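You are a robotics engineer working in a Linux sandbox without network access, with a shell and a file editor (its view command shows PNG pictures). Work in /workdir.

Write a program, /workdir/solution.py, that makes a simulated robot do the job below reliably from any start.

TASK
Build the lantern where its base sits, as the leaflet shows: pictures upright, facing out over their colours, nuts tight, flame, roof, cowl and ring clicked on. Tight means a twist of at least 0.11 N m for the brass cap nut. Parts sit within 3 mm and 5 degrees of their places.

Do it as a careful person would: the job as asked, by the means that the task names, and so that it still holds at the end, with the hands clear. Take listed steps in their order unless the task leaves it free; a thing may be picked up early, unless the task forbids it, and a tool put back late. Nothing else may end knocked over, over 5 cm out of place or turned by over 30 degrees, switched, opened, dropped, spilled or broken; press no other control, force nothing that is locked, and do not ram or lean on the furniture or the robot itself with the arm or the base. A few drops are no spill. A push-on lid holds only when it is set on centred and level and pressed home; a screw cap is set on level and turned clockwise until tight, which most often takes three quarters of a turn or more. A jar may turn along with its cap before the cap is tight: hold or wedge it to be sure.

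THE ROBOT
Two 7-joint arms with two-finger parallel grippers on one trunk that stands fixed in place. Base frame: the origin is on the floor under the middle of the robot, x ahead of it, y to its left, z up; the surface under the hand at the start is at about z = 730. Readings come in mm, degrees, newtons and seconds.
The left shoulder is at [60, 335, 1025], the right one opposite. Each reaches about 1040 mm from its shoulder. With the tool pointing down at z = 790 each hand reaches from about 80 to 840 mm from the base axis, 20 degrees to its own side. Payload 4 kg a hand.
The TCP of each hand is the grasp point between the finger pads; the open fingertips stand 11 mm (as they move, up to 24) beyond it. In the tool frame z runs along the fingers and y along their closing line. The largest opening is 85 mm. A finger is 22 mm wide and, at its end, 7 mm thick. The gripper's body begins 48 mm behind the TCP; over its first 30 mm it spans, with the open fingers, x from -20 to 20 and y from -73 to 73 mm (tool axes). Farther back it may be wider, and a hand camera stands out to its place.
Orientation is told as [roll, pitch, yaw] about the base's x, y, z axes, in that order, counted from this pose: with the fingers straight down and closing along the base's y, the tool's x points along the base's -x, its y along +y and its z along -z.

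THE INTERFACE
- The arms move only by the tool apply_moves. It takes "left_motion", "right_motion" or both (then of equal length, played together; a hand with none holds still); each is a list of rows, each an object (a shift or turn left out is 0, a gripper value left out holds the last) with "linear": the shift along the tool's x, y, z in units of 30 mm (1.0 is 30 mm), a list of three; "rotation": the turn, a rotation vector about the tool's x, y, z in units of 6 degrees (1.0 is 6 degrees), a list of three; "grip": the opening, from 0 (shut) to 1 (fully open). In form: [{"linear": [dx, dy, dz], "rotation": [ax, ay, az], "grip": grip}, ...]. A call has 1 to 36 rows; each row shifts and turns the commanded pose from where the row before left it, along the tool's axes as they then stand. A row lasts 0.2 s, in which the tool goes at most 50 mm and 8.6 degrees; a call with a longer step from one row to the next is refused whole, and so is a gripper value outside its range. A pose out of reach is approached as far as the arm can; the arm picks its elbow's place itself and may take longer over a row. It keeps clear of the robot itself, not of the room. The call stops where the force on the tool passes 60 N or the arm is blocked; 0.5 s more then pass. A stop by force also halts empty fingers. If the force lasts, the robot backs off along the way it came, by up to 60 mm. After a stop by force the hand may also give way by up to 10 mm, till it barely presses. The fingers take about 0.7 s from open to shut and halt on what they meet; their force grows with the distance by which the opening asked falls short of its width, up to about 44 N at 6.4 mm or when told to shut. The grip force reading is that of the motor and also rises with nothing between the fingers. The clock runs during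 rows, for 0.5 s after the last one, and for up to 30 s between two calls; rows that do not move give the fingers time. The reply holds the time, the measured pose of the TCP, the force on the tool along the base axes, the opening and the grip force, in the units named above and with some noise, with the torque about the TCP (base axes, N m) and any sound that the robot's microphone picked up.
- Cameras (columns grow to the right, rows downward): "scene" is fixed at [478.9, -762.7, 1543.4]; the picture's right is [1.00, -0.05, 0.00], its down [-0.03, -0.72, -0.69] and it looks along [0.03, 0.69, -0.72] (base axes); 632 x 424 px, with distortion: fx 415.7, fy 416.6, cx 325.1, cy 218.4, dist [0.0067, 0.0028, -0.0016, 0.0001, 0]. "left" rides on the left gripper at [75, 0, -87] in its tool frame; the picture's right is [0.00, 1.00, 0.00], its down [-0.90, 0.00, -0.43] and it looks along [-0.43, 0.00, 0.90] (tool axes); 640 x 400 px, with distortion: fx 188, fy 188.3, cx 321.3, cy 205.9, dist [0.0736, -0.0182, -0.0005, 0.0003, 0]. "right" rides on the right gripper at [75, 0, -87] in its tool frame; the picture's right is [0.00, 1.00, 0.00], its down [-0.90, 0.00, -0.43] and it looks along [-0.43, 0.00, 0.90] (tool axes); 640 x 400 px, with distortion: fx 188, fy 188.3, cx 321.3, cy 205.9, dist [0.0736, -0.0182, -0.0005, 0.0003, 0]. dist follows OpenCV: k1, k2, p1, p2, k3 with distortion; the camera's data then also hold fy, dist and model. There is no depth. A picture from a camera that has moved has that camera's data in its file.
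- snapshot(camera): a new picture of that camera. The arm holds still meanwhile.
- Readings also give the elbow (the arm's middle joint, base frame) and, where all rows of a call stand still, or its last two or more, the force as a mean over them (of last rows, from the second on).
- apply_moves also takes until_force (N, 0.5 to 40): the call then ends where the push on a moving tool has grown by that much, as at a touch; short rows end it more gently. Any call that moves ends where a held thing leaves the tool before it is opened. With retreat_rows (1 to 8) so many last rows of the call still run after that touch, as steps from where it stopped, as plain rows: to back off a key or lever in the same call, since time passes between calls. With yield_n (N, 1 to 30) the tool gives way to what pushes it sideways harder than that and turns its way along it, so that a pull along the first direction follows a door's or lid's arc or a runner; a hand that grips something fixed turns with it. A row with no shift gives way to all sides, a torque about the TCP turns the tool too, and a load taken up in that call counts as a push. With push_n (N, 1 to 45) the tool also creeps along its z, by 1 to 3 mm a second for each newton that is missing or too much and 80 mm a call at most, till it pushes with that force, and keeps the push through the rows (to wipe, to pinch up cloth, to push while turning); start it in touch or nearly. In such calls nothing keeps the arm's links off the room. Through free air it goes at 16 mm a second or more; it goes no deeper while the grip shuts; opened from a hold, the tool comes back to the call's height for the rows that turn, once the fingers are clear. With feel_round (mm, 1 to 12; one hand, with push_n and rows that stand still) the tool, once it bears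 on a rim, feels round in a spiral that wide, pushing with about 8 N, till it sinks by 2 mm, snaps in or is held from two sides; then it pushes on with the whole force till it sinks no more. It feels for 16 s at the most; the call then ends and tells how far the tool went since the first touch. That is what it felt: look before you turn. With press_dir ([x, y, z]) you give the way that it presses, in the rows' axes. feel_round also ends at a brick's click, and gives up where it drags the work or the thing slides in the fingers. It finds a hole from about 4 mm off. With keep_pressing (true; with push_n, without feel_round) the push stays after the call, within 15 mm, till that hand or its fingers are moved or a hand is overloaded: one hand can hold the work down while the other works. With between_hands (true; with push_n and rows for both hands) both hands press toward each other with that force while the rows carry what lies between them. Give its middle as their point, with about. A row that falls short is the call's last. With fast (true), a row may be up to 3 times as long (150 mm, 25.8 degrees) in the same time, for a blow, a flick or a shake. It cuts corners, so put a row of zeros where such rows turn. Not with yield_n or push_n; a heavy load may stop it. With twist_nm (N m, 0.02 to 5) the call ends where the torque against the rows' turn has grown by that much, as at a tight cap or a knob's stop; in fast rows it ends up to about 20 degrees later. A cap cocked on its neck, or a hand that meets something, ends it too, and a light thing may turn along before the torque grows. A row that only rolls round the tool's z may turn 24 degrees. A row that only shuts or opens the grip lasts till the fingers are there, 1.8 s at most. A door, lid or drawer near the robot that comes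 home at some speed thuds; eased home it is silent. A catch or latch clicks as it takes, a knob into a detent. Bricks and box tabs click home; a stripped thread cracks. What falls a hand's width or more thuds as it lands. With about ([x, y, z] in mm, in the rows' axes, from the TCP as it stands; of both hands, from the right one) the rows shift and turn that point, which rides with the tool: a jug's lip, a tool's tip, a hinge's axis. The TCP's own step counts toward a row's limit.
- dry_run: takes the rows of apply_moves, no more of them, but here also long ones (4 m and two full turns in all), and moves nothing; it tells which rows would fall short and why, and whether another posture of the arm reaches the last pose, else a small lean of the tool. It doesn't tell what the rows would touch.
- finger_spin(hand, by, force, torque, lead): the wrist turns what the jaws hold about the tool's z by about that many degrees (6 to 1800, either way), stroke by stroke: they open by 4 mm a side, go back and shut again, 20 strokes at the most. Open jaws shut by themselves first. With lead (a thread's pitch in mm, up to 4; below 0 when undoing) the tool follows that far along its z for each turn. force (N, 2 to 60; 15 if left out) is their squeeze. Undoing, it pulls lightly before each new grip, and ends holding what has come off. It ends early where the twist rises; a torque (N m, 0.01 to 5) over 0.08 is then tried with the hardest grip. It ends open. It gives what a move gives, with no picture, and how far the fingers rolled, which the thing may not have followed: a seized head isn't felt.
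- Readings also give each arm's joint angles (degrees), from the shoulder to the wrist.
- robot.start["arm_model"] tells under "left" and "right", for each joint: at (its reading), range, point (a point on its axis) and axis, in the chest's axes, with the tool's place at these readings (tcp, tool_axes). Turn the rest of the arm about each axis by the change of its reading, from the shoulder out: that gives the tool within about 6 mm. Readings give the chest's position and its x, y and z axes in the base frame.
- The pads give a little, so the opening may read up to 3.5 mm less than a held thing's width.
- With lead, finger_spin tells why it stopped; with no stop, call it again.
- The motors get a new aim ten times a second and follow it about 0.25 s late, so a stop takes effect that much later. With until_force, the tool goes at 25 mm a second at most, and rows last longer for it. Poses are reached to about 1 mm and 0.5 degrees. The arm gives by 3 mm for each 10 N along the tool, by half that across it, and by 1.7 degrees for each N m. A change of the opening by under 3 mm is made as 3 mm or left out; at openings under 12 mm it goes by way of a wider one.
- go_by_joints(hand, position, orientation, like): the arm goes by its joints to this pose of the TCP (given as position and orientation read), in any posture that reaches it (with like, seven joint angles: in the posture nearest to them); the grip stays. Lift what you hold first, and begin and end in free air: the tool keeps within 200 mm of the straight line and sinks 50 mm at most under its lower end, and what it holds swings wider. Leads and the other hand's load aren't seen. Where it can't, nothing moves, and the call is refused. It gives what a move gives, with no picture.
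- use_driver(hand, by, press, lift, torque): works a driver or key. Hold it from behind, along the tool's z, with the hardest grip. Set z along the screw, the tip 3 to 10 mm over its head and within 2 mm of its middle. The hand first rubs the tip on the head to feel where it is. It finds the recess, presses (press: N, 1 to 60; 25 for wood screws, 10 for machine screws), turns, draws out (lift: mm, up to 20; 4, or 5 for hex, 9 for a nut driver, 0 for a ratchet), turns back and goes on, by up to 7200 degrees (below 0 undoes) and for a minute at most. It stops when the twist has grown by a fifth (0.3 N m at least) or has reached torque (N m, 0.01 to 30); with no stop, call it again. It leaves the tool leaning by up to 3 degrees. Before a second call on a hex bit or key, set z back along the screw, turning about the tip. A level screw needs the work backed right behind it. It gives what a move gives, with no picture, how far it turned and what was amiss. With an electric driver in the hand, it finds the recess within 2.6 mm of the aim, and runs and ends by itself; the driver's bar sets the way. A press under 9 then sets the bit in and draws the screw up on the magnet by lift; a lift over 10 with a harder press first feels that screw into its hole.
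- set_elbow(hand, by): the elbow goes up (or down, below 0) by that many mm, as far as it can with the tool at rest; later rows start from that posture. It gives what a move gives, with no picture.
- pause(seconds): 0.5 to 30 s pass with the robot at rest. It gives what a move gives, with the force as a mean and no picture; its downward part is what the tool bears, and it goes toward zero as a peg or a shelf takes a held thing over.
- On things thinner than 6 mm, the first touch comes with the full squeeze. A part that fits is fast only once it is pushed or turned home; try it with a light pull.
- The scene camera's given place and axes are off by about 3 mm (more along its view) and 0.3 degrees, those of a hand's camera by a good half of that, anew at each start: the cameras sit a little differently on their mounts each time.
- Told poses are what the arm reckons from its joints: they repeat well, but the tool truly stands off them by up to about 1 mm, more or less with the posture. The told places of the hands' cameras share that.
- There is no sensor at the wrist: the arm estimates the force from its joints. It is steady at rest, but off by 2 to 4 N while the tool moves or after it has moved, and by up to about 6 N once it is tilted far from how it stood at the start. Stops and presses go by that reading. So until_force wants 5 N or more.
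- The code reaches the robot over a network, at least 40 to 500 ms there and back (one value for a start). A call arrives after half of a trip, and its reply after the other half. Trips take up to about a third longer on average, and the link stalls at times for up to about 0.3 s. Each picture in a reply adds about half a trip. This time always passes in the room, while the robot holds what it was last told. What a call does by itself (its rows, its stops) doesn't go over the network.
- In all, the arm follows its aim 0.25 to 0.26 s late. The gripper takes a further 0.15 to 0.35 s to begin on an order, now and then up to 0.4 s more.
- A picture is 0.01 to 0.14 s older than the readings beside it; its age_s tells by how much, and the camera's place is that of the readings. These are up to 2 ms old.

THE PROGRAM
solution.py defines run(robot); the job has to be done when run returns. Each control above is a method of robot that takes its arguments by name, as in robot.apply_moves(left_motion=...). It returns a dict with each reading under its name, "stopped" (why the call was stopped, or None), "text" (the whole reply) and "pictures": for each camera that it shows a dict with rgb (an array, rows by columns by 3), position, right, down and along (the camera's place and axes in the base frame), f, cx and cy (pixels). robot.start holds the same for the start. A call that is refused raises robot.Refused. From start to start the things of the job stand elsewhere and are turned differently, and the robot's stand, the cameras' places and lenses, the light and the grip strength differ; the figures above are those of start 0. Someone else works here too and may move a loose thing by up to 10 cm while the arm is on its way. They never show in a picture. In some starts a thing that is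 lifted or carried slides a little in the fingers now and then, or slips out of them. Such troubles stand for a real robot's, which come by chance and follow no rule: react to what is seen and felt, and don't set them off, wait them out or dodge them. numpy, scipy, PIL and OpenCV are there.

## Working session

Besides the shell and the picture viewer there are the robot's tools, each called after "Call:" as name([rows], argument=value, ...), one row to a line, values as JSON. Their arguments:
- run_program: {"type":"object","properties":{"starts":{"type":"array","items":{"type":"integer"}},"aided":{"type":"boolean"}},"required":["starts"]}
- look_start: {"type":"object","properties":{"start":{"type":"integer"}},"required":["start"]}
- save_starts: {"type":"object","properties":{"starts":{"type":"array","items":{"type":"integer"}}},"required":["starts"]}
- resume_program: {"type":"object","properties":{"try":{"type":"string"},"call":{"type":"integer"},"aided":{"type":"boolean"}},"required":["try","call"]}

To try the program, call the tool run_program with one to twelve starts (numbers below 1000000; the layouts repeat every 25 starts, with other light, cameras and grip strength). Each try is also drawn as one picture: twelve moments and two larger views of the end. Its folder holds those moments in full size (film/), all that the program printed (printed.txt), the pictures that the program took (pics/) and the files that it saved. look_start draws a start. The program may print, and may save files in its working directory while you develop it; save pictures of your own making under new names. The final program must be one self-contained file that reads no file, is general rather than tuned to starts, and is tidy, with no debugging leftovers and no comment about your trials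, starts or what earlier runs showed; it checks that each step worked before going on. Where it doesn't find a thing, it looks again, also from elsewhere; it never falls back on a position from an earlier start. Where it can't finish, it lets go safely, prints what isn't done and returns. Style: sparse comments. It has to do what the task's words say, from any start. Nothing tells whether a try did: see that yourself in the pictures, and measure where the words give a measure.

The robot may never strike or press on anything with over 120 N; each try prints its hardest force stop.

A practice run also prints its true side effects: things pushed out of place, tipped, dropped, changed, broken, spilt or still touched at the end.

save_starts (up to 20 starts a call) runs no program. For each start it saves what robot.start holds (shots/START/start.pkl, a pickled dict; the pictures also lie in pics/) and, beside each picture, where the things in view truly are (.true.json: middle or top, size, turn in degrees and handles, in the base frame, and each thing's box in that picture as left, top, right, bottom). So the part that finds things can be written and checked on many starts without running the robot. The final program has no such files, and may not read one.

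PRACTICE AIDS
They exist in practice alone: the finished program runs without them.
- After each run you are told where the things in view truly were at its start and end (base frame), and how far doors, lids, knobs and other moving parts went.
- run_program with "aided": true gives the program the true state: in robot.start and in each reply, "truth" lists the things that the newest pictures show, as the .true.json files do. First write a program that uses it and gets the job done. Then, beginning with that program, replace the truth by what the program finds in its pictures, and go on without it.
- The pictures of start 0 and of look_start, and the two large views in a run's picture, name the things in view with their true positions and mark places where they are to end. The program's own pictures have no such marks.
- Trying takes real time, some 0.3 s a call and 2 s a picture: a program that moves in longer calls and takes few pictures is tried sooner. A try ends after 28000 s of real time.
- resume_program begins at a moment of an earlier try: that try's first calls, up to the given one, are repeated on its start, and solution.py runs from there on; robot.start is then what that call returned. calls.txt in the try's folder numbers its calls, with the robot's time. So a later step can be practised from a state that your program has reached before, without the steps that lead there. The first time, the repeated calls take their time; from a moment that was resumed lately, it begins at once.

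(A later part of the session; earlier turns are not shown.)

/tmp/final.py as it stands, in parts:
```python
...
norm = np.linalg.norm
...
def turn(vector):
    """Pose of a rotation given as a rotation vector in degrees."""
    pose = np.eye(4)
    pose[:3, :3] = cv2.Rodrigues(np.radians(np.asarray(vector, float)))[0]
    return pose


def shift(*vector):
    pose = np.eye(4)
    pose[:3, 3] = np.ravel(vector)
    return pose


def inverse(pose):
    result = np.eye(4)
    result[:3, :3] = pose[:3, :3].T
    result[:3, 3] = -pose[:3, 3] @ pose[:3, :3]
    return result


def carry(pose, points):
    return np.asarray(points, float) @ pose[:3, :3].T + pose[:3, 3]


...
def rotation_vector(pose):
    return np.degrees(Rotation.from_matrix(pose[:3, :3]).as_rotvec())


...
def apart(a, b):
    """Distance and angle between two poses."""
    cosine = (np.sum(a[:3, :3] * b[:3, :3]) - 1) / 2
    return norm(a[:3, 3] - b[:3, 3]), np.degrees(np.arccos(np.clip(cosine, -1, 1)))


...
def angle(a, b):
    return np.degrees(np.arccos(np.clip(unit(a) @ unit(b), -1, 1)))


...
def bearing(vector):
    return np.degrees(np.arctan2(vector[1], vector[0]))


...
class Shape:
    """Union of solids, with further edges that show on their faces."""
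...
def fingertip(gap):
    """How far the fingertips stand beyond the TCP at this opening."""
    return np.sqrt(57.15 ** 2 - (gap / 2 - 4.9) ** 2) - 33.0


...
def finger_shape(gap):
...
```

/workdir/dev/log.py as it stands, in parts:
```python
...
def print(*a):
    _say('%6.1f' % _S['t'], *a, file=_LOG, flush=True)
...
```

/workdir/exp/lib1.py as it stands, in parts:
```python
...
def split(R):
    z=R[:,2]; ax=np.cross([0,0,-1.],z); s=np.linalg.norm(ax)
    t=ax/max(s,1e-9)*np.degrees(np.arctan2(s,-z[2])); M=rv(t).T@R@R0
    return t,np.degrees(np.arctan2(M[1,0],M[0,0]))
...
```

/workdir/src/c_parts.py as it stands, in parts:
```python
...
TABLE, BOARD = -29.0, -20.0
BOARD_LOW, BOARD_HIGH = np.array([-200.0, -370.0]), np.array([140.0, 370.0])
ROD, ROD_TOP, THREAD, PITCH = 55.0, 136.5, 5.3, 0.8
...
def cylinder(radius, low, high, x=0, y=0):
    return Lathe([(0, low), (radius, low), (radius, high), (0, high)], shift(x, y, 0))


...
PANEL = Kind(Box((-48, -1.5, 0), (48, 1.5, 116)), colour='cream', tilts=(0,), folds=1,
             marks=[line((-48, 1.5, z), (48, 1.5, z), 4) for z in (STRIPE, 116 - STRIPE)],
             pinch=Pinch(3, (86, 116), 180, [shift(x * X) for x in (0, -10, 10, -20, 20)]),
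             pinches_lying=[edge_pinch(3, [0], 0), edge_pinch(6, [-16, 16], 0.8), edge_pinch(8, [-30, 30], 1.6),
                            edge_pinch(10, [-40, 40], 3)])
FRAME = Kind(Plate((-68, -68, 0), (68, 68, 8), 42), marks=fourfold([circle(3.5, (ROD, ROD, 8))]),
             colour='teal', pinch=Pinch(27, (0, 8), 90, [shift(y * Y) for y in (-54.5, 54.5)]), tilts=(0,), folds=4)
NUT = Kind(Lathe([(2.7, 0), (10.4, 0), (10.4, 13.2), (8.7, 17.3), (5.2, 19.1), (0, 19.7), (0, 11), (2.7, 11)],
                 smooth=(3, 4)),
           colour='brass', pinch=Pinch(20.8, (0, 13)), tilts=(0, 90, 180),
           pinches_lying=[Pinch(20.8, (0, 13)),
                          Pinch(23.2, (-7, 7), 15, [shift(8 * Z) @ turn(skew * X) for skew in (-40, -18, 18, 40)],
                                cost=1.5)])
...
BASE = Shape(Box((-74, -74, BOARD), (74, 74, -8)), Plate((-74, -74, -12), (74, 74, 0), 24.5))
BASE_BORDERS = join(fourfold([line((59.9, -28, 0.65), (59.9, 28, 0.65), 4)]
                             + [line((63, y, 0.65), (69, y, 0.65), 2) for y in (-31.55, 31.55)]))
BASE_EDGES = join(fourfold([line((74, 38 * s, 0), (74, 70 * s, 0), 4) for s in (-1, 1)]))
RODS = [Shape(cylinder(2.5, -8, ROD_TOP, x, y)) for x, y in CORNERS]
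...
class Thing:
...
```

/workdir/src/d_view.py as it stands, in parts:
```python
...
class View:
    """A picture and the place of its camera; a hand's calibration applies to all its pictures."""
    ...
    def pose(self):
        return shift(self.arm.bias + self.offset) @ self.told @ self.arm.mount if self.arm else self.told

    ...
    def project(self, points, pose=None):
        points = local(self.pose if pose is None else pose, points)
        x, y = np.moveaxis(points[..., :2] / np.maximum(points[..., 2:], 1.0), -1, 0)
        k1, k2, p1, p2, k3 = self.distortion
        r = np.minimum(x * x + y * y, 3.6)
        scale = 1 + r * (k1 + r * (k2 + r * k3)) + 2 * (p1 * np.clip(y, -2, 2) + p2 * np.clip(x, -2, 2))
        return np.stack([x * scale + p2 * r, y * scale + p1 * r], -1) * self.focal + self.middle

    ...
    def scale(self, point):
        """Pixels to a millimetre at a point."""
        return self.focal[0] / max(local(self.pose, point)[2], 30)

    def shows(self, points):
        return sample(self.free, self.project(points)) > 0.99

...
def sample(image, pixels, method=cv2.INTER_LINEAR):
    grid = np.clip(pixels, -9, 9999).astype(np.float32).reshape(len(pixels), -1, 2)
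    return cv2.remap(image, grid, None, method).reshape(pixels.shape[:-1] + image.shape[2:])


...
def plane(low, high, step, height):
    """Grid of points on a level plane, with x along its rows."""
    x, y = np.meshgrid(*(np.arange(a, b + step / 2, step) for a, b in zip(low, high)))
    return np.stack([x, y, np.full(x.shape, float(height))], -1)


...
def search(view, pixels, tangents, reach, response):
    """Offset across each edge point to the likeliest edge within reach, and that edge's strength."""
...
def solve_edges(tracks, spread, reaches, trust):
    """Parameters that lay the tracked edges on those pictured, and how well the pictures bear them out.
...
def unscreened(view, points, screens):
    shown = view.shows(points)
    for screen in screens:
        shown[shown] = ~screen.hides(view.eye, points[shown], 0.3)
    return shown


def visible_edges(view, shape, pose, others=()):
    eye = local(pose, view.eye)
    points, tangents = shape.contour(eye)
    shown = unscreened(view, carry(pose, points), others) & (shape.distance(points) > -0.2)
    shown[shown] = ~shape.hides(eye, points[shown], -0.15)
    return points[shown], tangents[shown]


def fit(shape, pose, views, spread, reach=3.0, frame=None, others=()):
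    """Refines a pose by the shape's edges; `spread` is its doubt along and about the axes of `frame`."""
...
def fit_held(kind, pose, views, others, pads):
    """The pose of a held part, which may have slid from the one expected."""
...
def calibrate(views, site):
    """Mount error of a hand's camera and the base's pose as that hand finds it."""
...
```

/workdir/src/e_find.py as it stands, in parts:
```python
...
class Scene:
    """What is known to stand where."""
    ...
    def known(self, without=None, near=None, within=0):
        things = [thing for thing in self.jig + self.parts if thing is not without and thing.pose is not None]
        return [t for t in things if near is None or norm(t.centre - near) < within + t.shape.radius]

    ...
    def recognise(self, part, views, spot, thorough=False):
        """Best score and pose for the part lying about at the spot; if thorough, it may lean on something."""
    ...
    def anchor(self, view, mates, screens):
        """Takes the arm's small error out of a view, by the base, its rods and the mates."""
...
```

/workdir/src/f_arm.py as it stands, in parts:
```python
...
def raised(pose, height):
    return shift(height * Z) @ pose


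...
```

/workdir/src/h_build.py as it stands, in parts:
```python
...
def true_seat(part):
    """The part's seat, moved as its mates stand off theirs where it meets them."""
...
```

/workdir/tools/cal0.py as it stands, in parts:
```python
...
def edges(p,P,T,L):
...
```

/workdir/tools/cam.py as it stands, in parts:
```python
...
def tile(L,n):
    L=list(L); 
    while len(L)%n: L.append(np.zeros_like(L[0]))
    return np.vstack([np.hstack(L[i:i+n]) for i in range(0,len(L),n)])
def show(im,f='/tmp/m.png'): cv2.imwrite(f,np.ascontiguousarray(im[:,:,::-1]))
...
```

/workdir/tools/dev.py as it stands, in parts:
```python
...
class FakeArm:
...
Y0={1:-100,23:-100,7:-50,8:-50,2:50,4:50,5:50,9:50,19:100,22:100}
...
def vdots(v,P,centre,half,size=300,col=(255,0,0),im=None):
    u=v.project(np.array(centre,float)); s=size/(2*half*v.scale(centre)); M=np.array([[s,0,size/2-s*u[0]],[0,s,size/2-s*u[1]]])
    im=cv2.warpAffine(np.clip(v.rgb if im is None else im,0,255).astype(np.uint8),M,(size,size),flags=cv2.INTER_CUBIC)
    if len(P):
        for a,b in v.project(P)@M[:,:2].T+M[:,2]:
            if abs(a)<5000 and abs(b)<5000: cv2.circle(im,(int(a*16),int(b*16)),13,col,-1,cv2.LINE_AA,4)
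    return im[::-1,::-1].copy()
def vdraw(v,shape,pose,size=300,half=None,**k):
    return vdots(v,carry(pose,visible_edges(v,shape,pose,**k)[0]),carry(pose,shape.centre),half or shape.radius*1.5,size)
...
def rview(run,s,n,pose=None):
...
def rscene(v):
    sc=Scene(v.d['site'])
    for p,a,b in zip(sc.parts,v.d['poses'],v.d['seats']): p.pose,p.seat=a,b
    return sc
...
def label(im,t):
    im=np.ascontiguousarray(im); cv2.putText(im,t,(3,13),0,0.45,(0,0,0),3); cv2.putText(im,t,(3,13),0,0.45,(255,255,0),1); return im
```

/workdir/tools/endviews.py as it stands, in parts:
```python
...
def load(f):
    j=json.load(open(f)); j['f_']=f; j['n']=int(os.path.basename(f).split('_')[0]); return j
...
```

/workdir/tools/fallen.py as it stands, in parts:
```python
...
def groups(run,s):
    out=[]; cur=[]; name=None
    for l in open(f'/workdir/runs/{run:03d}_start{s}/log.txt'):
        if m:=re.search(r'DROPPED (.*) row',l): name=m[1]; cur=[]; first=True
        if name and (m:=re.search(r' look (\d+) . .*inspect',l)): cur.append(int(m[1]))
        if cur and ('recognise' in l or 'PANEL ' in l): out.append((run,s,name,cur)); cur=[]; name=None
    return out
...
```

```bash
cd /workdir && sed -n 70,120p tools/dev.py; cat > tools/replay.py <<'E'
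"""Views of a final-build try, rebuilt from its pics folder."""
exec(open('/workdir/tools/dev.py').read())
import json
ON_TOOL=None
def jpic(run,s,n):
    f=glob.glob(f'/workdir/runs/{run:03d}_start{s}/pics/{n:03d}_*t.json')[0]; j=json.load(open(f))
    j['rgb']=cv2.imread(f[:-5]+'.png')[...,::-1]; j['side']=f.split('_')[-1][:-5]
    U,_,W=np.linalg.svd(np.array([j['right'],j['down'],j['along']])); j['right'],j['down'],j['along']=U@W
    return j
def on_tool():
    global ON_TOOL
    if ON_TOOL is None: ON_TOOL=np.mean([rview(23,600,n).on_tool for n in range(3,60)],0); U,_,W=np.linalg.svd(ON_TOOL[:3,:3]); ON_TOOL[:3,:3]=U@W
    return ON_TOOL
class Try:
    def __init__(s,run,start):
        s.run,s.start=run,start; s.arms={k:FakeArm() for k in('left','right')}
        ns=sorted(int(os.path.basename(f).split('_')[0]) for f in glob.glob(f'/workdir/runs/{run:03d}_start{start}/pics/*t.json')); s.ns=ns=[n for n in ns if n]
        sites=[]; s.survey=[]
        for side,k in ('left',2),('right',11):
            a=s.arms[side]; V=[s.view(n) for n in ns[k:k+9]]; s.survey+=V
            a.mount,site,sup=calibrate(V[:4],shift(660,-25+Y0.get(start%25,0),759)); sites.append(site)
            board=carry(site,plane(BOARD_LOW,BOARD_HIGH,10,BOARD)); a.grey=np.median(np.vstack([sample(v.tint,v.project(board))[v.shows(board)] for v in V[:4]]),0)
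        s.site=shift(np.mean(sites,0)[:3,3])@turn(bearing(np.mean(sites,0)[:3,0])*Z)
        for a,own in zip(s.arms.values(),sites): a.bias=s.site[:3,3]-own[:3,3]
        s.scene=Scene(s.site)
    def view(s,n,gap=85):
        j=jpic(s.run,s.start,n); a=s.arms[j['side']]; T=shift(j['position']); T[:3,:3]=np.transpose([j['right'],j['down'],j['along']])
        a.pose=shift(a.bias)@T@inverse(on_tool()); a.gap=gap; v=View(j,a); v.tool=a.pose; v.n=n; return v
    def built(s,k):
        for p in s.scene.parts[:k]: p.pose=raised(p.seat,-THREAD) if p.shape is NUT else p.seat
E
cat > /tmp/t.py <<'E'
exec(open('/workdir/tools/replay.py').read())
t=Try(24,721); t.built(15); sc=t.scene; part=sc.parts[15]; print(t.site[:3,3],[a.bias for a in t.arms.values()])
V=[t.view(885,20.8),t.view(886)]
tool=V[0].tool; print('tool',tool[:3,3],tool[:3,2]); part.pose=raised(part.seat,part.entry+30); print('expected',part.pose[:3,3])
things=sc.known(None,part.seat[:3,3],200)+[Thing(finger_shape(21),tool)]
for v in V: sc.anchor(v,[],things); print('off',v.offset)
tl=shift(V[0].offset)@tool; others=[x for x in things if x is not part]
pads=shift(carry(tl,(fingertip(20.8)-10)*Z))@turn((bearing(tl[:3,1])-90)*Z)
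p0=shift(V[0].offset)@part.pose
p=fit_held(NUT,p0,V,others,pads); print('held',p[:3,3]-p0[:3,3],rotation_vector(p@inverse(p0)))
ims=[vdraw(v,NUT,q,others=others,half=22) for q in (p0,p) for v in V]+[vdraw(v,Shape(cylinder(2.5,126,ROD_TOP,-55,-55)),t.site,half=16) for v in V]
t=Try(24,710); t.built(15); sc=t.scene; part=sc.parts[15]
for ns in (763,766,770),(775,779,782),(785,788,791):
    V=[t.view(n) for n in ns]
    for th in 0,1:
        s_,p=sc.recognise(part,V,np.array([868,150,741.]),th); print(ns,th,'%.2f'%s_,carry(p,NUT.centre),angle(p[:3,2],Z))
    ims+=[vdraw(v,NUT,p) for v in V]
show(tile(ims,6) if 1 else 0)
E
python /tmp/t.py
```

```text
        fs=sorted(glob.glob(f'/workdir/runs/{run:03d}_start{s}/v/*.pkl'),key=lambda f:int(f.split('/')[-1][:-4]))
        e=next(e for e in (pickle.load(open(f,'rb')) for f in fs[n:]) if e['side']==a.side and 'survey' not in e['tag'])
        a.pose=shift(e['bias']-a.bias)@a.pose; a.bias,a.mount,a.grey=e['bias'],e['mount'],e['grey']; d['site']=e['site']
    p=dict(d['picture']); p['rgb']=cv2.imdecode(p['rgb'],1); v=View(p,a); v.d=d; v.n=n; v.truth=d['truth']
    if pose is not None: v.offset=pose[:3,3]-v.pose[:3,3]
    return v
def rscene(v):
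    sc=Scene(v.d['site'])
    for p,a,b in zip(sc.parts,v.d['poses'],v.d['seats']): p.pose,p.seat=a,b
    return sc
def rfits(run,s):
    f=open(f'/workdir/runs/{run:03d}_start{s}/fits.pkl','rb'); out=[]
    try:
        while True: out.append(pickle.load(f))
    except EOFError: return out
def label(im,t):
    im=np.ascontiguousarray(im); cv2.putText(im,t,(3,13),0,0.45,(0,0,0),3); cv2.putText(im,t,(3,13),0,0.45,(255,255,0),1); return im
[660.32 -25.44 758.46] [array([-0.37,  0.15,  0.36]), array([ 0.37, -0.15, -0.36])]
tool [607.16 -81.94 951.11] [ 0.  0. -1.]
expected [605.38 -80.51 924.96]
off [-0.83 -0.21 -0.12]
off [-0.36  0.31 -0.03]
held [ 1.46 -1.65 -2.64] [-0.42 -0.27 -0.01]
(763, 766, 770) 0 0.59 [876.62 160.47 739.37] 90.13793993033076
(763, 766, 770) 1 0.59 [876.62 160.47 739.37] 90.13793993033076
(775, 779, 782) 0 0.61 [876.76 160.16 739.25] 89.7393982972306
(775, 779, 782) 1 0.61 [876.76 160.16 739.25] 89.7393982972306
(785, 788, 791) 0 0.56 [876.89 160.91 739.11] 90.21345612698204
(785, 788, 791) 1 0.56 [876.89 160.91 739.11] 90.21345612698204
```

View /tmp/m.png

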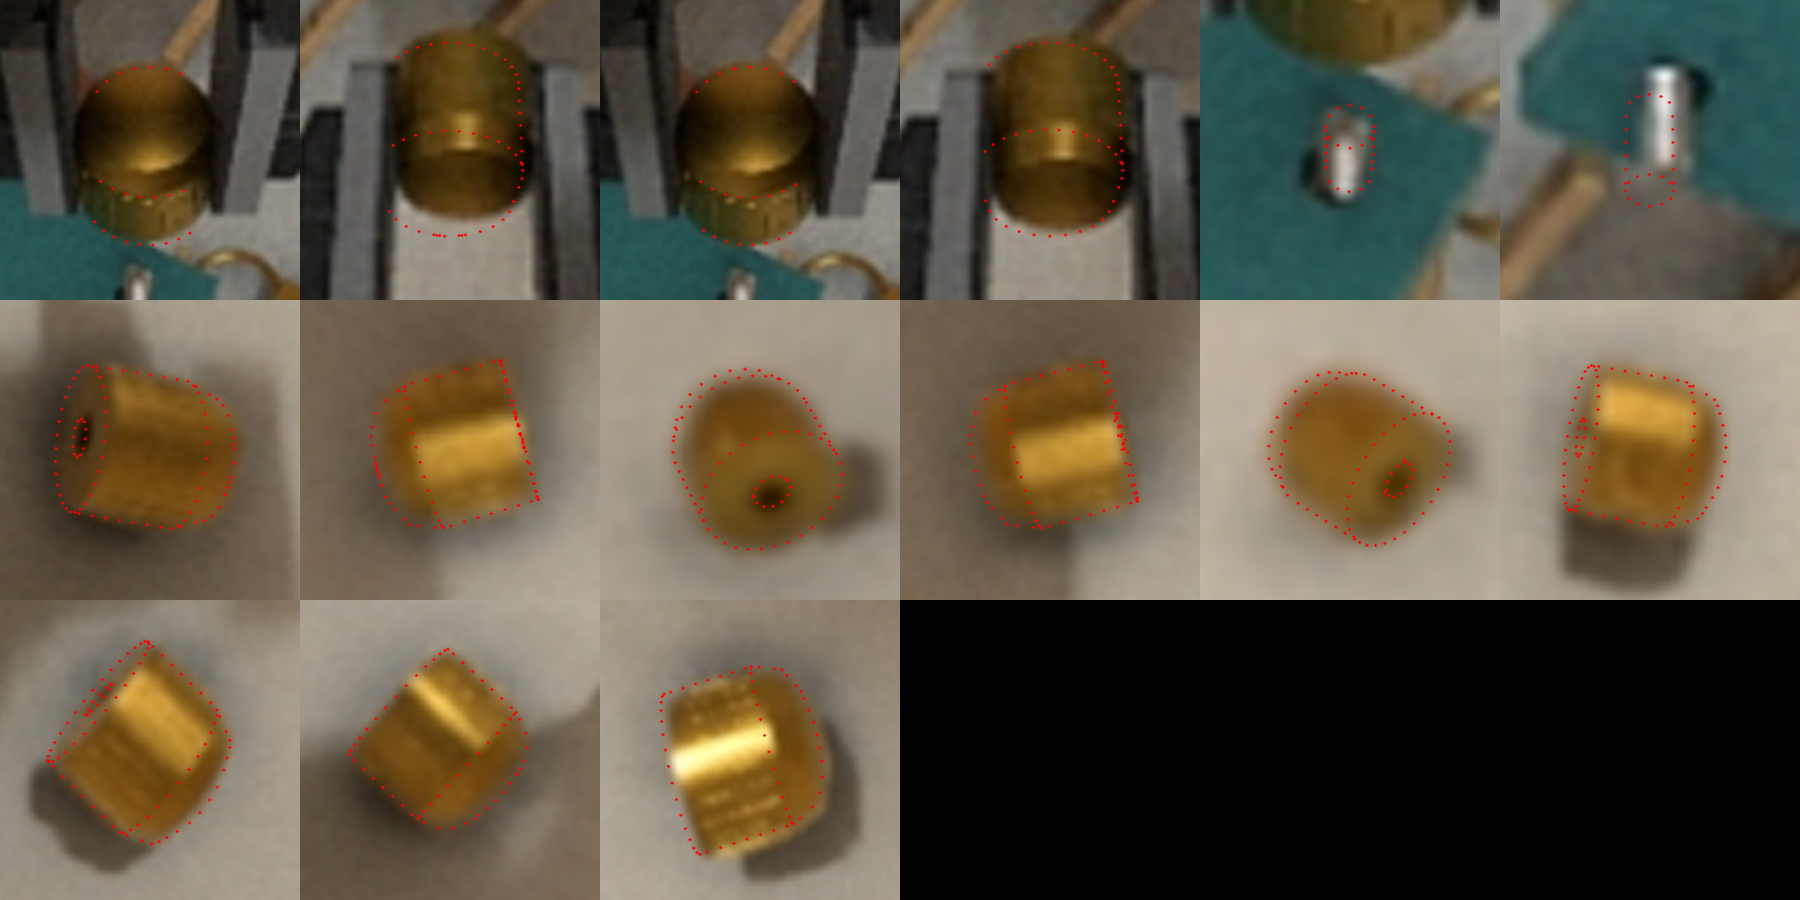

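```bash
cd /workdir && cat > /tmp/t.py <<'E'
exec(open('/workdir/tools/replay.py').read())
t=Try(24,710); t.built(15); sc=t.scene; part=sc.parts[15]
ims=[label(vdots(t.view(n),[],np.array([850,135,741.]),60),str(n)) for n in (39,42,126,129,351,763)]
V=[t.view(n) for n in (785,788,791)]
for spot in (877,160,739),(876,161,741),(878,159,737),(875,162,739),(879,162,740),(874,158,740):
    for th in 0,1:
        s_,p=sc.recognise(part,V,np.array(spot,float),th); print(spot,th,'%.2f'%s_,carry(p,NUT.centre),'%.0f'%angle(p[:3,2],Z))
t=Try(24,721); t.built(15); sc=t.scene
for a in t.arms.values(): print(a.mount[:3,3],rotation_vector(a.mount))
for n in 886,829,1000,1056,1117,885:
    v=t.view(n); P=np.vstack([carry(q.pose,visible_edges(v,q.shape,q.pose,[x for x in sc.known(q)])[0]) for q in sc.parts[4:15] if q.shape is not PANEL]+[carry(t.site,BASE_BORDERS[0])]+[carry(t.site,visible_edges(v,r,t.site,[x for x in sc.known() if x.shape is not r])[0]) for r in RODS])
    im=vdots(v,P,t.site[:3,3]+80*Z,110,600); ims.append(im)
show(np.vstack([np.hstack(ims[:6]),np.hstack(ims[6:9]),np.hstack(ims[9:12])]))
E
python /tmp/t.py
```

```text
(877, 160, 739) 0 0.55 [876.89 160.91 739.1 ] 90
(877, 160, 739) 1 0.55 [876.59 160.37 737.38] 9
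(876, 161, 741) 0 0.56 [876.89 160.91 739.1 ] 90
(876, 161, 741) 1 0.56 [876.59 160.33 737.19] 9
(878, 159, 737) 0 0.56 [876.89 160.91 739.1 ] 90
(878, 159, 737) 1 0.56 [876.59 160.45 737.67] 9
(875, 162, 739) 0 0.55 [876.89 160.91 739.1 ] 90
(875, 162, 739) 1 0.55 [876.89 160.91 739.1 ] 90
(879, 162, 740) 0 0.55 [876.89 160.91 739.1 ] 90
(879, 162, 740) 1 0.55 [876.56 160.36 737.29] 9
(874, 158, 740) 0 0.56 [876.89 160.91 739.1 ] 90
(874, 158, 740) 1 0.56 [876.55 160.35 737.42] 9
[ 0.87  0.99 -2.86] [0.05 0.31 0.06]
[ 1.49 -1.92 -1.13] [ 0.23  0.1  -0.09]
```

View /tmp/m.png

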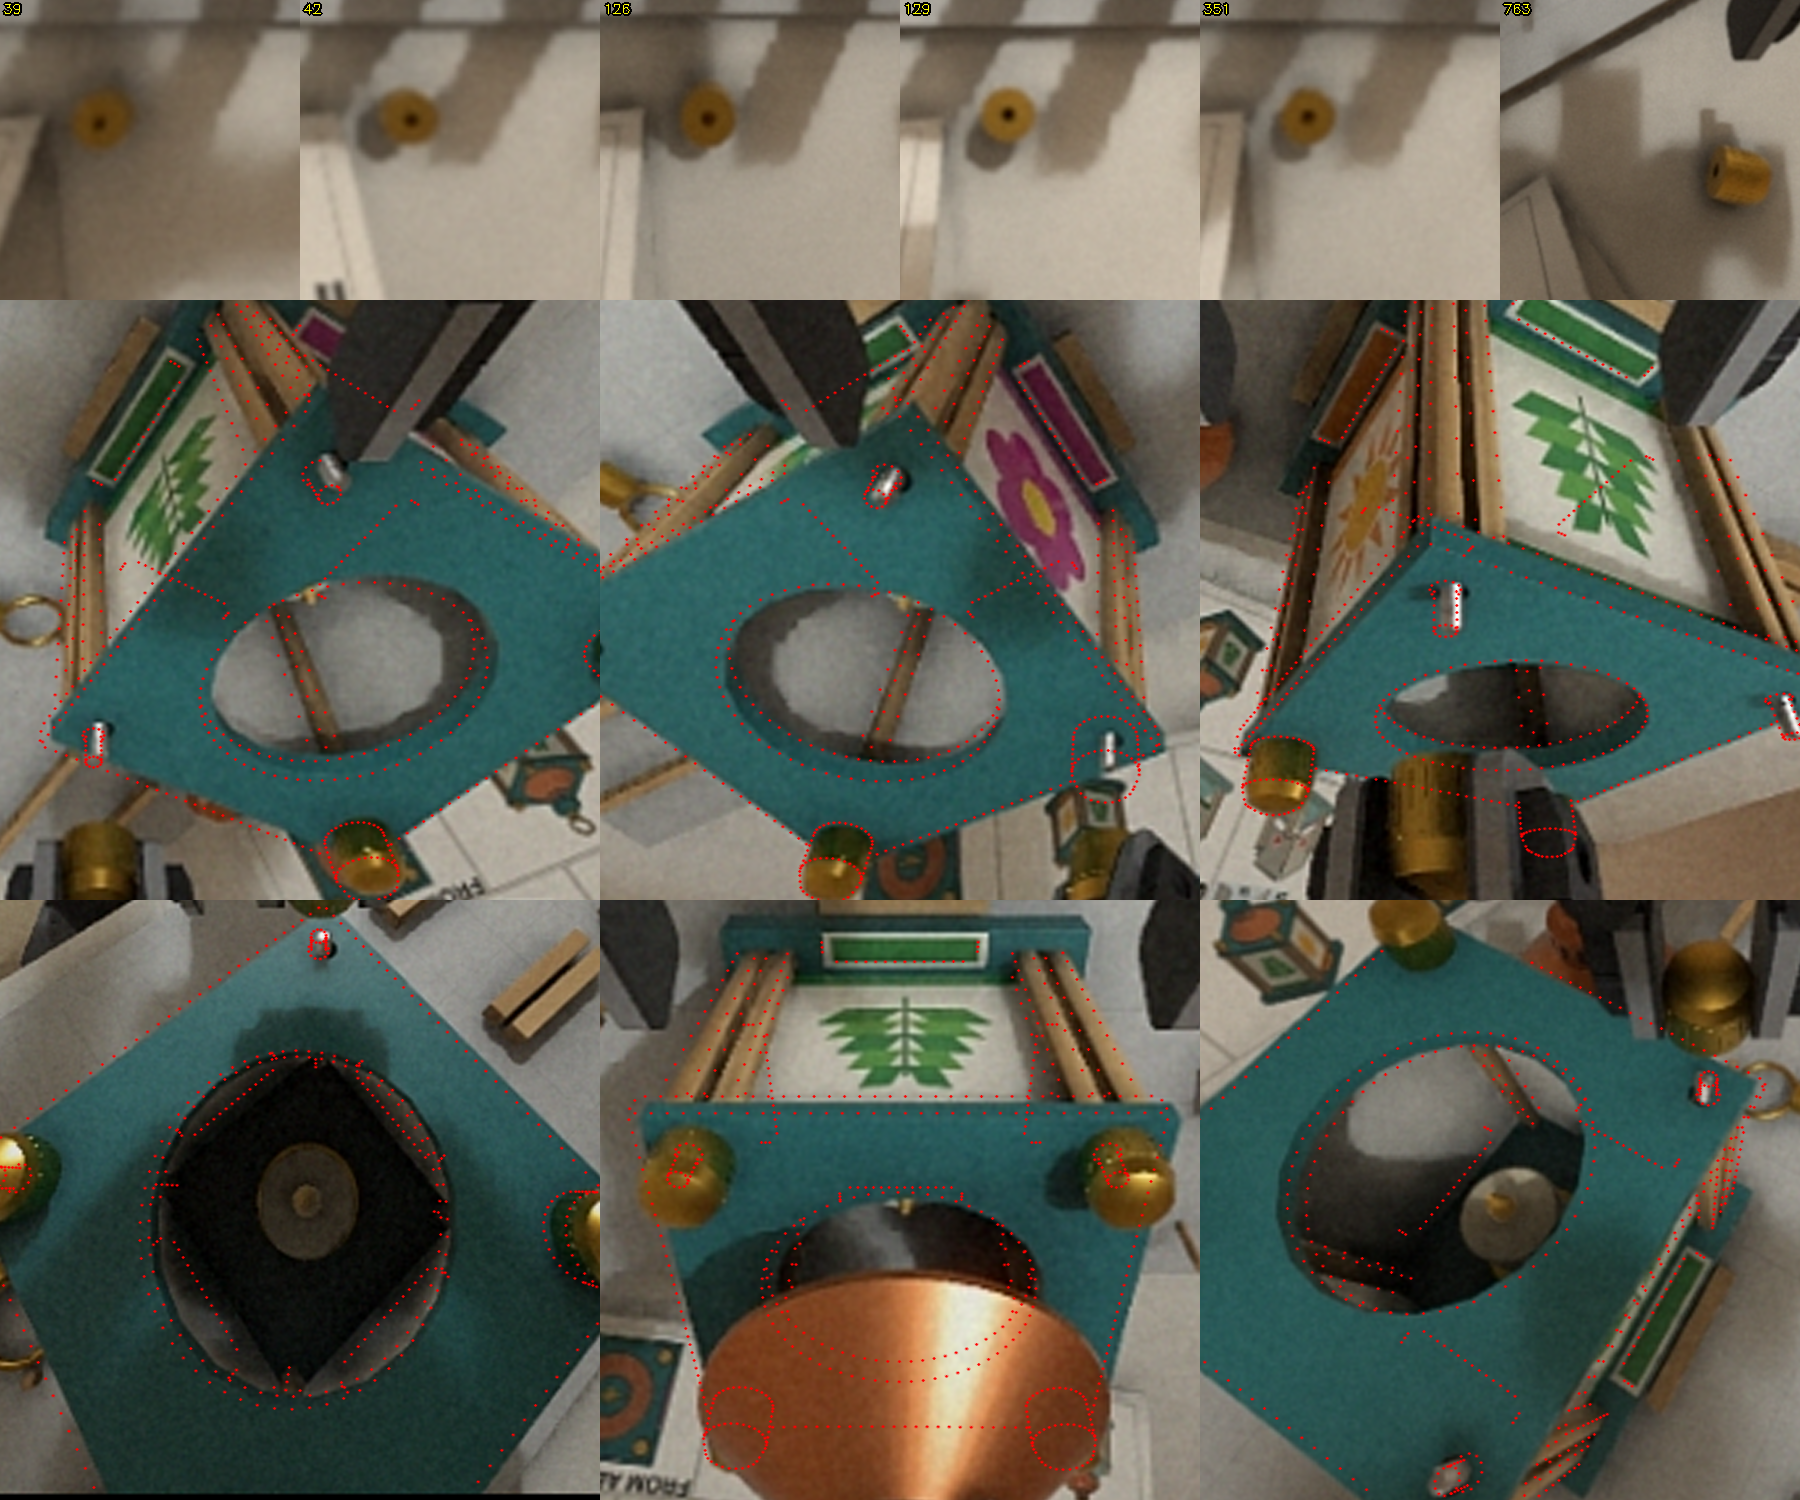

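```bash
cd /workdir && cat > tools/anch.py <<'E'
exec(open('/workdir/tools/replay.py').read())
import re as _re
from multiprocessing import Pool
def anchor2(self,view,mates,screens,coarse=None,fine=(0.6,[2.5,2,1.5,1,1]),both=False):
    screens=[t for t in screens if t.shape is not BASE]; edges=[]
    def seen(thing): return (thing.pose,*visible_edges(view,thing.shape,thing.pose,[s for s in screens if s is not thing]),steps)
    def tracks(edges): return [(view,carry(pose,points),tangents@pose[:3,:3].T,response,view.scale(carry(pose,points.mean(0))),lambda values,points:view.project(points-values)) for pose,points,tangents,response in edges if len(points)>5]
    view.offset=np.zeros(3)
    for (points,tangents),response in (BASE_BORDERS,ridges),(BASE_EDGES,steps):
        shown=unscreened(view,carry(self.site,points),screens); edges.append((self.site,points[shown],tangents[shown],response))
    edges+=[seen(t) for t in mates+[t for t in self.jig if t.shape in RODS]]
    extra=[seen(t) for t in self.parts if t.shape is FRAME and apart(t.pose,t.seat)[0]<3 and t not in mates]
    if coarse: view.offset=solve_edges(tracks(edges+extra),[coarse[0]]*3,coarse[1],60)[0]
    view.offset=view.offset+solve_edges(tracks(edges+extra*both),[fine[0]]*3,fine[1],60)[0]
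VAR={'old':{},'two':dict(coarse=(1.2,[4,4,3,2]),fine=(0.6,[1.5,1,1])),'both':dict(fine=(1.0,[4,4,3,2,1.5,1,1]),both=True),'wide':dict(fine=(1.0,[4,4,3,2,1.5,1,1]))}
def measure(sc,part,V,tool,gap,hold,**k):
    keep=[m.pose for m in part.mates]; part.pose=tool@hold
    things=sc.known(None,part.seat[:3,3],200)+[Thing(finger_shape(round(gap)),tool)]
    for v in V: anchor2(sc,v,part.mates,things,**k)
    for m in part.mates: m.pose=fit(m.shape,m.seat,V,(0.8,0.8,0.4,0.5,0.5,2.5),2.5,others=[t for t in things if t is not m])[0]
    tl,others=shift(V[0].offset)@tool,[t for t in things if t is not part]
    pads=shift(carry(tl,(fingertip(gap)-10)*Z))@turn((bearing(tl[:3,1])-90)*Z)
    p=fit_held(part.shape,tl@hold,V,others,pads); rel=p[:3,3]-true_seat(part)[:3,3]
    for m,q in zip(part.mates,keep): m.pose=q
    return rel,fit(part.shape,p,V,[0.01]*6,1,others=others)[1],[v.offset for v in V]
def job(a):
    run,s,ns,proud,name=a; V=[rview(run,s,n) for n in ns]; sc=rscene(V[0]); tool,gap,i,hold=next(x for x in V[0].d['arms'] if x[2] is not None)
    return a,{k:measure(sc,sc.parts[i],V,tool,gap,hold,**o) for k,o in VAR.items()}
if __name__=='__main__':
    jobs=[]
    for d in sorted(glob.glob('/workdir/runs/02[13]_start*')):
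        L=open(d+'/log.txt').read().split('\n'); ns=None
        for l in L:
            if m:=_re.search(r'held (\w+) \[([\d, ]+)\]',l): name,ns=m[1],eval('['+m[2]+']')
            if ns and (m:=_re.search(r'LOWERED.*proud ([-\d.]+)',l)):
                if name in sys.argv[1:]: jobs.append((int(d.split('/')[-1][:3]),int(d.split('start')[-1]),ns,float(m[1]),name))
                ns=None
    R=Pool(2).map(job,jobs,1); pickle.dump(R,open('/tmp/anch.pkl','wb'))
    for name in sys.argv[1:]:
      for k in VAR:
        ok=np.array([[a[3]+r[k][0][2]-r['old'][0][2],norm((r[k][0]-r['old'][0])[:2]),r[k][1]] for a,r in R if a[3]<3 and a[4]==name])
        print(name,k,len(ok),'proud mean %.2f sd %.2f'%(ok[:,0].mean(),ok[:,0].std()),np.percentile(ok[:,0],[0,100]),'lat',np.percentile(ok[:,1],[50,90,100]),'sup',np.percentile(ok[:,2],[0,10,50]))
        print('     missed',[(a[1],round(a[3]+float(r[k][0][2]-r['old'][0][2]),1),round(float(norm((r[k][0]-r['old'][0])[:2])),1)) for a,r in R if a[3]>=3 and a[4]==name])
    for s,ns in (721,(885,886)),(710,(807,808)):
        t=Try(24,s); t.built(15); part=t.scene.parts[15]; V=[t.view(ns[0],20.8),t.view(ns[1])]; tool=V[0].tool
        for k,o in VAR.items(): print(s,k,*measure(t.scene,part,V,tool,20.8,inverse(tool)@raised(part.seat,part.entry+30),**o))
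E
time OMP_NUM_THREADS=1 python tools/anch.py NUT
```

```text
NUT old 86 proud mean 0.42 sd 0.48 [-0.9  1.7] lat [0. 0. 0.] sup [0.37 0.46 0.52]
     missed [(403, 4.8, 0.0), (409, 6.2, 0.0), (423, 4.0, 0.0), (600, 5.0, 0.0), (608, 5.9, 0.0), (614, 4.4, 0.0), (614, 5.4, 0.0), (614, 5.0, 0.0), (618, 5.6, 0.0)]
NUT two 86 proud mean 0.31 sd 0.50 [-1.01  2.06] lat [0.49 1.09 1.5 ] sup [0.38 0.46 0.53]
     missed [(403, 5.5, 0.4), (409, 5.9, 1.0), (423, 4.5, 0.7), (600, 3.9, 0.3), (608, 5.4, 1.9), (614, 4.7, 0.5), (614, 5.9, 0.9), (614, 5.0, 0.7), (618, 5.5, 1.9)]
NUT both 86 proud mean 0.21 sd 0.47 [-0.61  2.09] lat [0.53 1.12 1.53] sup [0.39 0.45 0.52]
     missed [(403, 5.5, 0.5), (409, 6.1, 0.9), (423, 4.3, 1.0), (600, 4.0, 0.1), (608, 5.6, 1.5), (614, 5.0, 0.5), (614, 5.9, 1.1), (614, 4.7, 0.7), (618, 5.3, 1.9)]
NUT wide 86 proud mean 0.55 sd 0.58 [-0.74  2.23] lat [0.23 0.62 1.36] sup [0.37 0.44 0.52]
     missed [(403, 5.3, 0.0), (409, 6.1, 0.9), (423, 4.1, 0.2), (600, 5.3, 0.3), (608, 6.1, 0.7), (614, 4.3, 0.2), (614, 5.3, 0.4), (614, 5.6, 0.2), (618, 5.9, 1.5)]
721 old [ 0.63 -1.86 32.44] 0.35622013474239783 [array([-0.83, -0.21, -0.12]), array([-0.36,  0.31, -0.03])]
721 two [ 0.06 -1.67 33.63] 0.5500293957142357 [array([-1.05, -0.53, -0.05]), array([-0.72, -2.86,  0.21])]
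721 both [-0.09 -1.48 33.94] 0.5582456128665768 [array([-1.05, -0.5 , -0.15]), array([-0.91, -2.78,  0.49])]
721 wide [ 0.26 -1.83 33.33] 0.5456331180784466 [array([-1.  , -0.44,  0.16]), array([-0.67, -2.66,  0.09])]
710 old [ 0.46 -0.2  35.5 ] 0.2974591644569278 [array([ 0.  , -0.17,  0.01]), array([-0.87, -0.69, -0.11])]
710 two [-1.8  -0.5  36.22] 0.34093676914712007 [array([-1.34, -0.57,  1.08]), array([-1.03, -1.11, -0.73])]
710 both [-1.51 -1.05 36.01] 0.35330554225727323 [array([-1.1 , -1.12,  0.77]), array([-0.81, -1.25, -1.04])]
710 wide [ 0.41 -0.27 35.45] 0.2992209485625308 [array([ 0.  , -0.24,  0.01]), array([-1.01, -1.05,  0.01])]
real	2m17.437s
user	4m22.658s
sys	0m1.591s
```

```bash
cd /workdir && cat > /tmp/t.py <<'E'
import pickle,re,numpy as np
np.set_printoptions(precision=1,suppress=True)
R=pickle.load(open('/tmp/anch.pkl','rb')); rows=[]
for a,r in R:
    L=open(f'/workdir/runs/{a[0]:03d}_start{a[1]}/log.txt').read().split('\n')
    i=next(k for k,l in enumerate(L) if f'held NUT {a[2]}' in l); seg=[]
    for l in L[i:]:
        seg.append(l)
        if ' release ' in l or ('held NUT' in l and len(seg)>1): break
    P=[(l,np.array(re.search(r'\[ *([-\d.]+) +([-\d.]+) +([-\d.]+) *\] \[',l).groups(),float),np.array(re.search(r'F \[ *([-\d.]+) +([-\d.]+) +([-\d.]+) *\]',l).groups(),float)) for l in seg if ' F [' in l]
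    if a[3]>3:
        k=next(n for n,p in enumerate(P) if 'feel_round' in p[0])
        print(a[1],'felt',(P[k+1][1]-P[k-1][1]),*[f'{v} {(r["old"][0]-r[v][0])[:2]}' for v in r if v!='old'], 'sup',*['%.2f'%r[v][1] for v in r])
E
python /tmp/t.py
```

```text
403 felt [-0.9 -2.4 -5.6] two [-0.  -0.4] both [-0.1 -0.5] wide [ 0. -0.] sup 0.51 0.47 0.47 0.46
409 felt [ 1.3 -0.7 -5.3] two [ 0.7 -0.7] both [ 0.7 -0.6] wide [ 0.7 -0.6] sup 0.34 0.45 0.46 0.46
423 felt [-1.1  0.4 -4.1] two [-0.7 -0.1] both [-1.   0.1] wide [-0.1 -0.1] sup 0.54 0.56 0.56 0.55
600 felt [-0.5 -1.3 -4.4] two [-0.2  0.1] both [-0.1 -0. ] wide [-0.2  0.2] sup 0.45 0.45 0.44 0.47
608 felt [-0.7  1.9 -5.3] two [-0.1  1.9] both [-0.1  1.5] wide [-0.1  0.7] sup 0.48 0.53 0.53 0.51
614 felt [ 0.2 -3.3 -5.7] two [0.4 0.2] both [ 0.5 -0. ] wide [0.2 0.1] sup 0.51 0.51 0.50 0.51
614 felt [ 1.1 -0.9 -5.5] two [ 0.9 -0.2] both [ 1.  -0.4] wide [0.4 0. ] sup 0.59 0.55 0.58 0.57
614 felt [ 0.6  1.8 -5.7] two [0.3 0.7] both [0.3 0.7] wide [0.1 0.2] sup 0.56 0.56 0.55 0.57
618 felt [ 0.9 -0.7 -5.4] two [1.9 0.3] both [1.8 0.6] wide [ 1.5 -0.1] sup 0.42 0.49 0.48 0.51
```

```bash
cd /workdir && sed -i "s/^VAR=.*/VAR={'old':{},'both':dict(fine=(1.0,[4,4,3,2,1.5,1,1]),both=True),'mid':dict(fine=(0.8,[3.5,3,2.5,2,1.5,1,1]),both=True)}/" tools/anch.py && time OMP_NUM_THREADS=1 python tools/anch.py NUT ROOF COWL RING FRAME CUP BODY BATTERY FLAME POST PANEL
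```

```text
Still running in the background as job /tmp/bash_jobs.1000/faf7048722ef (pid 13993).
```

```bash
cat /tmp/bash_jobs.1000/faf7048722ef/stdout | cut -c1-260 | grep -v "missed \[\]"
```

```text
NUT old 86 proud mean 0.42 sd 0.48 [-0.9  1.7] lat [0. 0. 0.] sup [0.37 0.46 0.52]
     missed [(403, 4.8, 0.0), (409, 6.2, 0.0), (423, 4.0, 0.0), (600, 5.0, 0.0), (608, 5.9, 0.0), (614, 4.4, 0.0), (614, 5.4, 0.0), (614, 5.0, 0.0), (618, 5.6, 0.0)]
NUT both 86 proud mean 0.21 sd 0.47 [-0.61  2.09] lat [0.53 1.12 1.53] sup [0.39 0.45 0.52]
     missed [(403, 5.5, 0.5), (409, 6.1, 0.9), (423, 4.3, 1.0), (600, 4.0, 0.1), (608, 5.6, 1.5), (614, 5.0, 0.5), (614, 5.9, 1.1), (614, 4.7, 0.7), (618, 5.3, 1.9)]
NUT mid 86 proud mean 0.21 sd 0.46 [-0.7   2.01] lat [0.5  1.04 1.43] sup [0.39 0.45 0.52]
     missed [(403, 5.5, 0.7), (409, 6.2, 0.6), (423, 4.3, 0.9), (600, 4.0, 0.0), (608, 5.6, 1.5), (614, 4.9, 0.5), (614, 5.8, 1.0), (614, 4.7, 0.6), (618, 5.3, 1.9)]
ROOF old 23 proud mean 1.81 sd 0.23 [1.4 2.2] lat [0. 0. 0.] sup [0.44 0.48 0.52]
ROOF both 23 proud mean 1.79 sd 0.25 [1.29 2.25] lat [0.02 0.05 0.13] sup [0.42 0.47 0.51]
ROOF mid 23 proud mean 1.80 sd 0.24 [1.33 2.21] lat [0.01 0.03 0.11] sup [0.43 0.47 0.51]
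COWL old 23 proud mean 1.75 sd 0.40 [0.2 2.4] lat [0. 0. 0.] sup [0.49 0.55 0.6 ]
COWL both 23 proud mean 1.83 sd 0.35 [0.42 2.24] lat [0.1  0.17 0.27] sup [0.54 0.56 0.61]
COWL mid 23 proud mean 1.84 sd 0.36 [0.4  2.25] lat [0.08 0.16 0.26] sup [0.54 0.56 0.6 ]
RING old 23 proud mean 1.23 sd 0.38 [0.6 2. ] lat [0. 0. 0.] sup [0.45 0.47 0.59]
RING both 23 proud mean 1.07 sd 0.31 [0.44 1.79] lat [0.09 0.59 1.42] sup [0.46 0.52 0.6 ]
RING mid 23 proud mean 1.14 sd 0.35 [0.51 1.89] lat [0.08 0.3  1.4 ] sup [0.45 0.52 0.6 ]
FRAME old 22 proud mean 0.20 sd 0.24 [-0.4  0.7] lat [0. 0. 0.] sup [0.52 0.56 0.63]
     missed [(624, 18.7, 0.0)]
FRAME both 22 proud mean 0.26 sd 0.32 [-0.28  0.77] lat [0.05 0.18 0.26] sup [0.5  0.54 0.63]
     missed [(624, 18.7, 0.0)]
FRAME mid 22 proud mean 0.23 sd 0.30 [-0.41  0.74] lat [0.04 0.11 0.23] sup [0.51 0.54 0.63]
     missed [(624, 18.7, 0.0)]
CUP old 24 proud mean 0.60 sd 0.27 [0.1 1.3] lat [0. 0. 0.] sup [0.43 0.46 0.53]
CUP both 24 proud mean 0.58 sd 0.23 [0.07 1.03] lat [0.04 0.15 0.37] sup [0.46 0.47 0.53]
CUP mid 24 proud mean 0.59 sd 0.23 [0.08 1.03] lat [0.03 0.13 0.36] sup [0.46 0.47 0.53]
BODY old 23 proud mean 0.44 sd 0.26 [0.  0.9] lat [0. 0. 0.] sup [0.55 0.57 0.63]
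     missed [(406, 14.8, 0.0)]
BODY both 23 proud mean 0.44 sd 0.28 [-0.01  1.02] lat [0.01 0.04 0.16] sup [0.57 0.58 0.63]
     missed [(406, 14.8, 0.0)]
BODY mid 23 proud mean 0.44 sd 0.27 [-0.01  0.99] lat [0.01 0.02 0.13] sup [0.56 0.58 0.63]
     missed [(406, 14.8, 0.0)]
BATTERY old 24 proud mean -0.47 sd 0.25 [-1.  0.] lat [0. 0. 0.] sup [0.38 0.42 0.47]
BATTERY both 24 proud mean -0.42 sd 0.34 [-0.9   0.66] lat [0.01 0.04 0.94] sup [0.37 0.42 0.46]
BATTERY mid 24 proud mean -0.41 sd 0.32 [-0.9   0.61] lat [0.01 0.02 0.91] sup [0.37 0.42 0.46]
FLAME old 24 proud mean 1.82 sd 0.30 [1.2 2.5] lat [0. 0. 0.] sup [0.44 0.47 0.52]
FLAME both 24 proud mean 1.85 sd 0.32 [1.14 2.55] lat [0.02 0.08 0.17] sup [0.44 0.48 0.52]
FLAME mid 24 proud mean 1.84 sd 0.32 [1.15 2.54] lat [0.02 0.06 0.16] sup [0.44 0.48 0.52]
POST old 87 proud mean 0.52 sd 0.56 [-0.4  2.6] lat [0. 0. 0.] sup [0.42 0.46 0.53]
     missed [(402, 132.7, 0.0), (403, 133.0, 0.0), (403, 133.4, 0.0), (423, 132.7, 0.0), (605, 132.8, 0.0), (612, 132.1, 0.0), (612, 131.8, 0.0), (614, 132.5, 0.0), (624, 7.2, 0.0), (624, 133.6, 0.0)]
POST both 87 proud mean 0.57 sd 0.54 [-0.46  2.7 ] lat [0.08 0.27 0.59] sup [0.42 0.45 0.52]
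     missed [(402, 132.6, 0.0), (403, 133.0, 0.3), (403, 133.7, 0.2), (423, 132.7, 0.2), (605, 133.0, 0.1), (612, 132.2, 0.1), (612, 131.7, 0.2), (614, 132.6, 0.0), (624, 7.6, 0.2), (624, 133.7, 0.3)]
POST mid 87 proud mean 0.54 sd 0.53 [-0.32  2.65] lat [0.05 0.18 0.57] sup [0.42 0.45 0.53]
     missed [(402, 132.7, 0.0), (403, 133.0, 0.2), (403, 133.5, 0.1), (423, 132.7, 0.2), (605, 132.9, 0.0), (612, 132.2, 0.0), (612, 131.8, 0.1), (614, 132.5, 0.0), (624, 7.5, 0.1), (624, 133.7, 0.2)]
PANEL old 96 proud mean 0.42 sd 0.36 [-1.1  1.3] lat [0. 0. 0.] sup [0.45 0.57 0.64]
     missed [(400, 117.9, 0.0), (403, 4.2, 0.0), (403, 4.2, 0.0), (403, 119.0, 0.0), (404, 118.4, 0.0), (404, 118.6, 0.0), (404, 117.6, 0.0), (405, 117.6, 0.0), (405, 118.1, 0.0), (409, 118.0, 0.0), (409, 118.3, 0.0), (416, 118.2, 0.0), (416, 118.6, 0.0), (600
PANEL both 96 proud mean 0.56 sd 0.38 [-0.56  1.64] lat [0.08 0.2  0.8 ] sup [0.47 0.57 0.63]
     missed [(400, 118.0, 0.0), (403, 4.5, 0.2), (403, 4.2, 0.1), (403, 118.9, 0.1), (404, 118.7, 0.2), (404, 118.8, 0.1), (404, 117.7, 0.1), (405, 117.6, 0.0), (405, 118.1, 0.0), (409, 118.3, 0.1), (409, 118.6, 0.1), (416, 118.5, 0.1), (416, 118.9, 0.1), (600
PANEL mid 96 proud mean 0.51 sd 0.38 [-0.73  1.62] lat [0.05 0.16 0.5 ] sup [0.48 0.57 0.64]
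     missed [(400, 118.0, 0.0), (403, 4.4, 0.1), (403, 4.2, 0.1), (403, 118.8, 0.1), (404, 118.5, 0.1), (404, 118.7, 0.1), (404, 117.7, 0.1), (405, 117.6, 0.0), (405, 118.1, 0.0), (409, 118.2, 0.1), (409, 118.4, 0.1), (416, 118.4, 0.1), (416, 118.7, 0.0), (600
721 old [ 0.63 -1.86 32.44] 0.35622013474239783 [array([-0.83, -0.21, -0.12]), array([-0.36,  0.31, -0.03])]
721 both [-0.09 -1.48 33.94] 0.5582456128665768 [array([-1.05, -0.5 , -0.15]), array([-0.91, -2.78,  0.49])]
721 mid [ 0.54 -2.15 32.25] 0.3743613405304021 [array([-1.01, -0.46, -0.17]), array([-0.67,  0.22,  0.2 ])]
710 old [ 0.46 -0.2  35.5 ] 0.2974591644569278 [array([ 0.  , -0.17,  0.01]), array([-0.87, -0.69, -0.11])]
710 both [-1.51 -1.05 36.01] 0.35330554225727323 [array([-1.1 , -1.12,  0.77]), array([-0.81, -1.25, -1.04])]
710 mid [-1.4  -0.86 35.9 ] 0.34039083278844956 [array([-0.91, -0.93,  0.51]), array([-0.78, -1.19, -1.06])]
```

```bash
cd /workdir && cat > /tmp/t.py <<'E'
import glob,re,numpy as np,collections
F=collections.defaultdict(list)
for d in sorted(glob.glob('runs/02[0-3]_start*')+glob.glob('runs/019_*')):
    L=open(d+'/log.txt').read().split('\n'); cur=[]
    for i,l in enumerate(L):
        if ' bear_down ' in l: cur.append(float(re.search(r'F \[ *[-\d.]+ +[-\d.]+ +([-\d.]+)',l)[1]))
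        if 'DONE' in l and cur: F[l.split('DONE')[1].split('real')[0]].append((round(max(cur)),len(cur)-1)); cur=[]
        if i and 'recognise' in l and 'recognise' in L[i-1] and 'locate/inspect' in L[i-2]:
            a,b=[re.search(r'recognise ([a-z ]+) (\[.*?\]).*score ([-\d.]+) (\[.*?\]) tilt (\d+)',x) for x in (L[i-1],l)]
            if a[2]==b[2] and abs(int(a[5])-int(b[5]))>6 and float(b[3])>0.4: print(d[5:],a[1],a[3],a[5],'->',b[3],b[5],L[i+1].split('cpu')[-1][:70])
for k,v in F.items(): print(k,sorted(v))
E
python /tmp/t.py
```

```text
Traceback (most recent call last):
  File "/tmp/t.py", line 4, in <module>
    L=open(d+'/log.txt').read().split('\n'); cur=[]
      ~~~~^^^^^^^^^^^^^^
FileNotFoundError: [Errno 2] No such file or directory: 'runs/019_start0/log.txt'
```

```bash
cd /workdir && sed -i "s/+glob.glob('runs\/019_\*')//" /tmp/t.py && python /tmp/t.py
```

```text
Traceback (most recent call last):
  File "/tmp/t.py", line 4, in <module>
    L=open(d+'/log.txt').read().split('\n'); cur=[]
      ~~~~^^^^^^^^^^^^^^
FileNotFoundError: [Errno 2] No such file or directory: 'runs/020_start0/log.txt'
```

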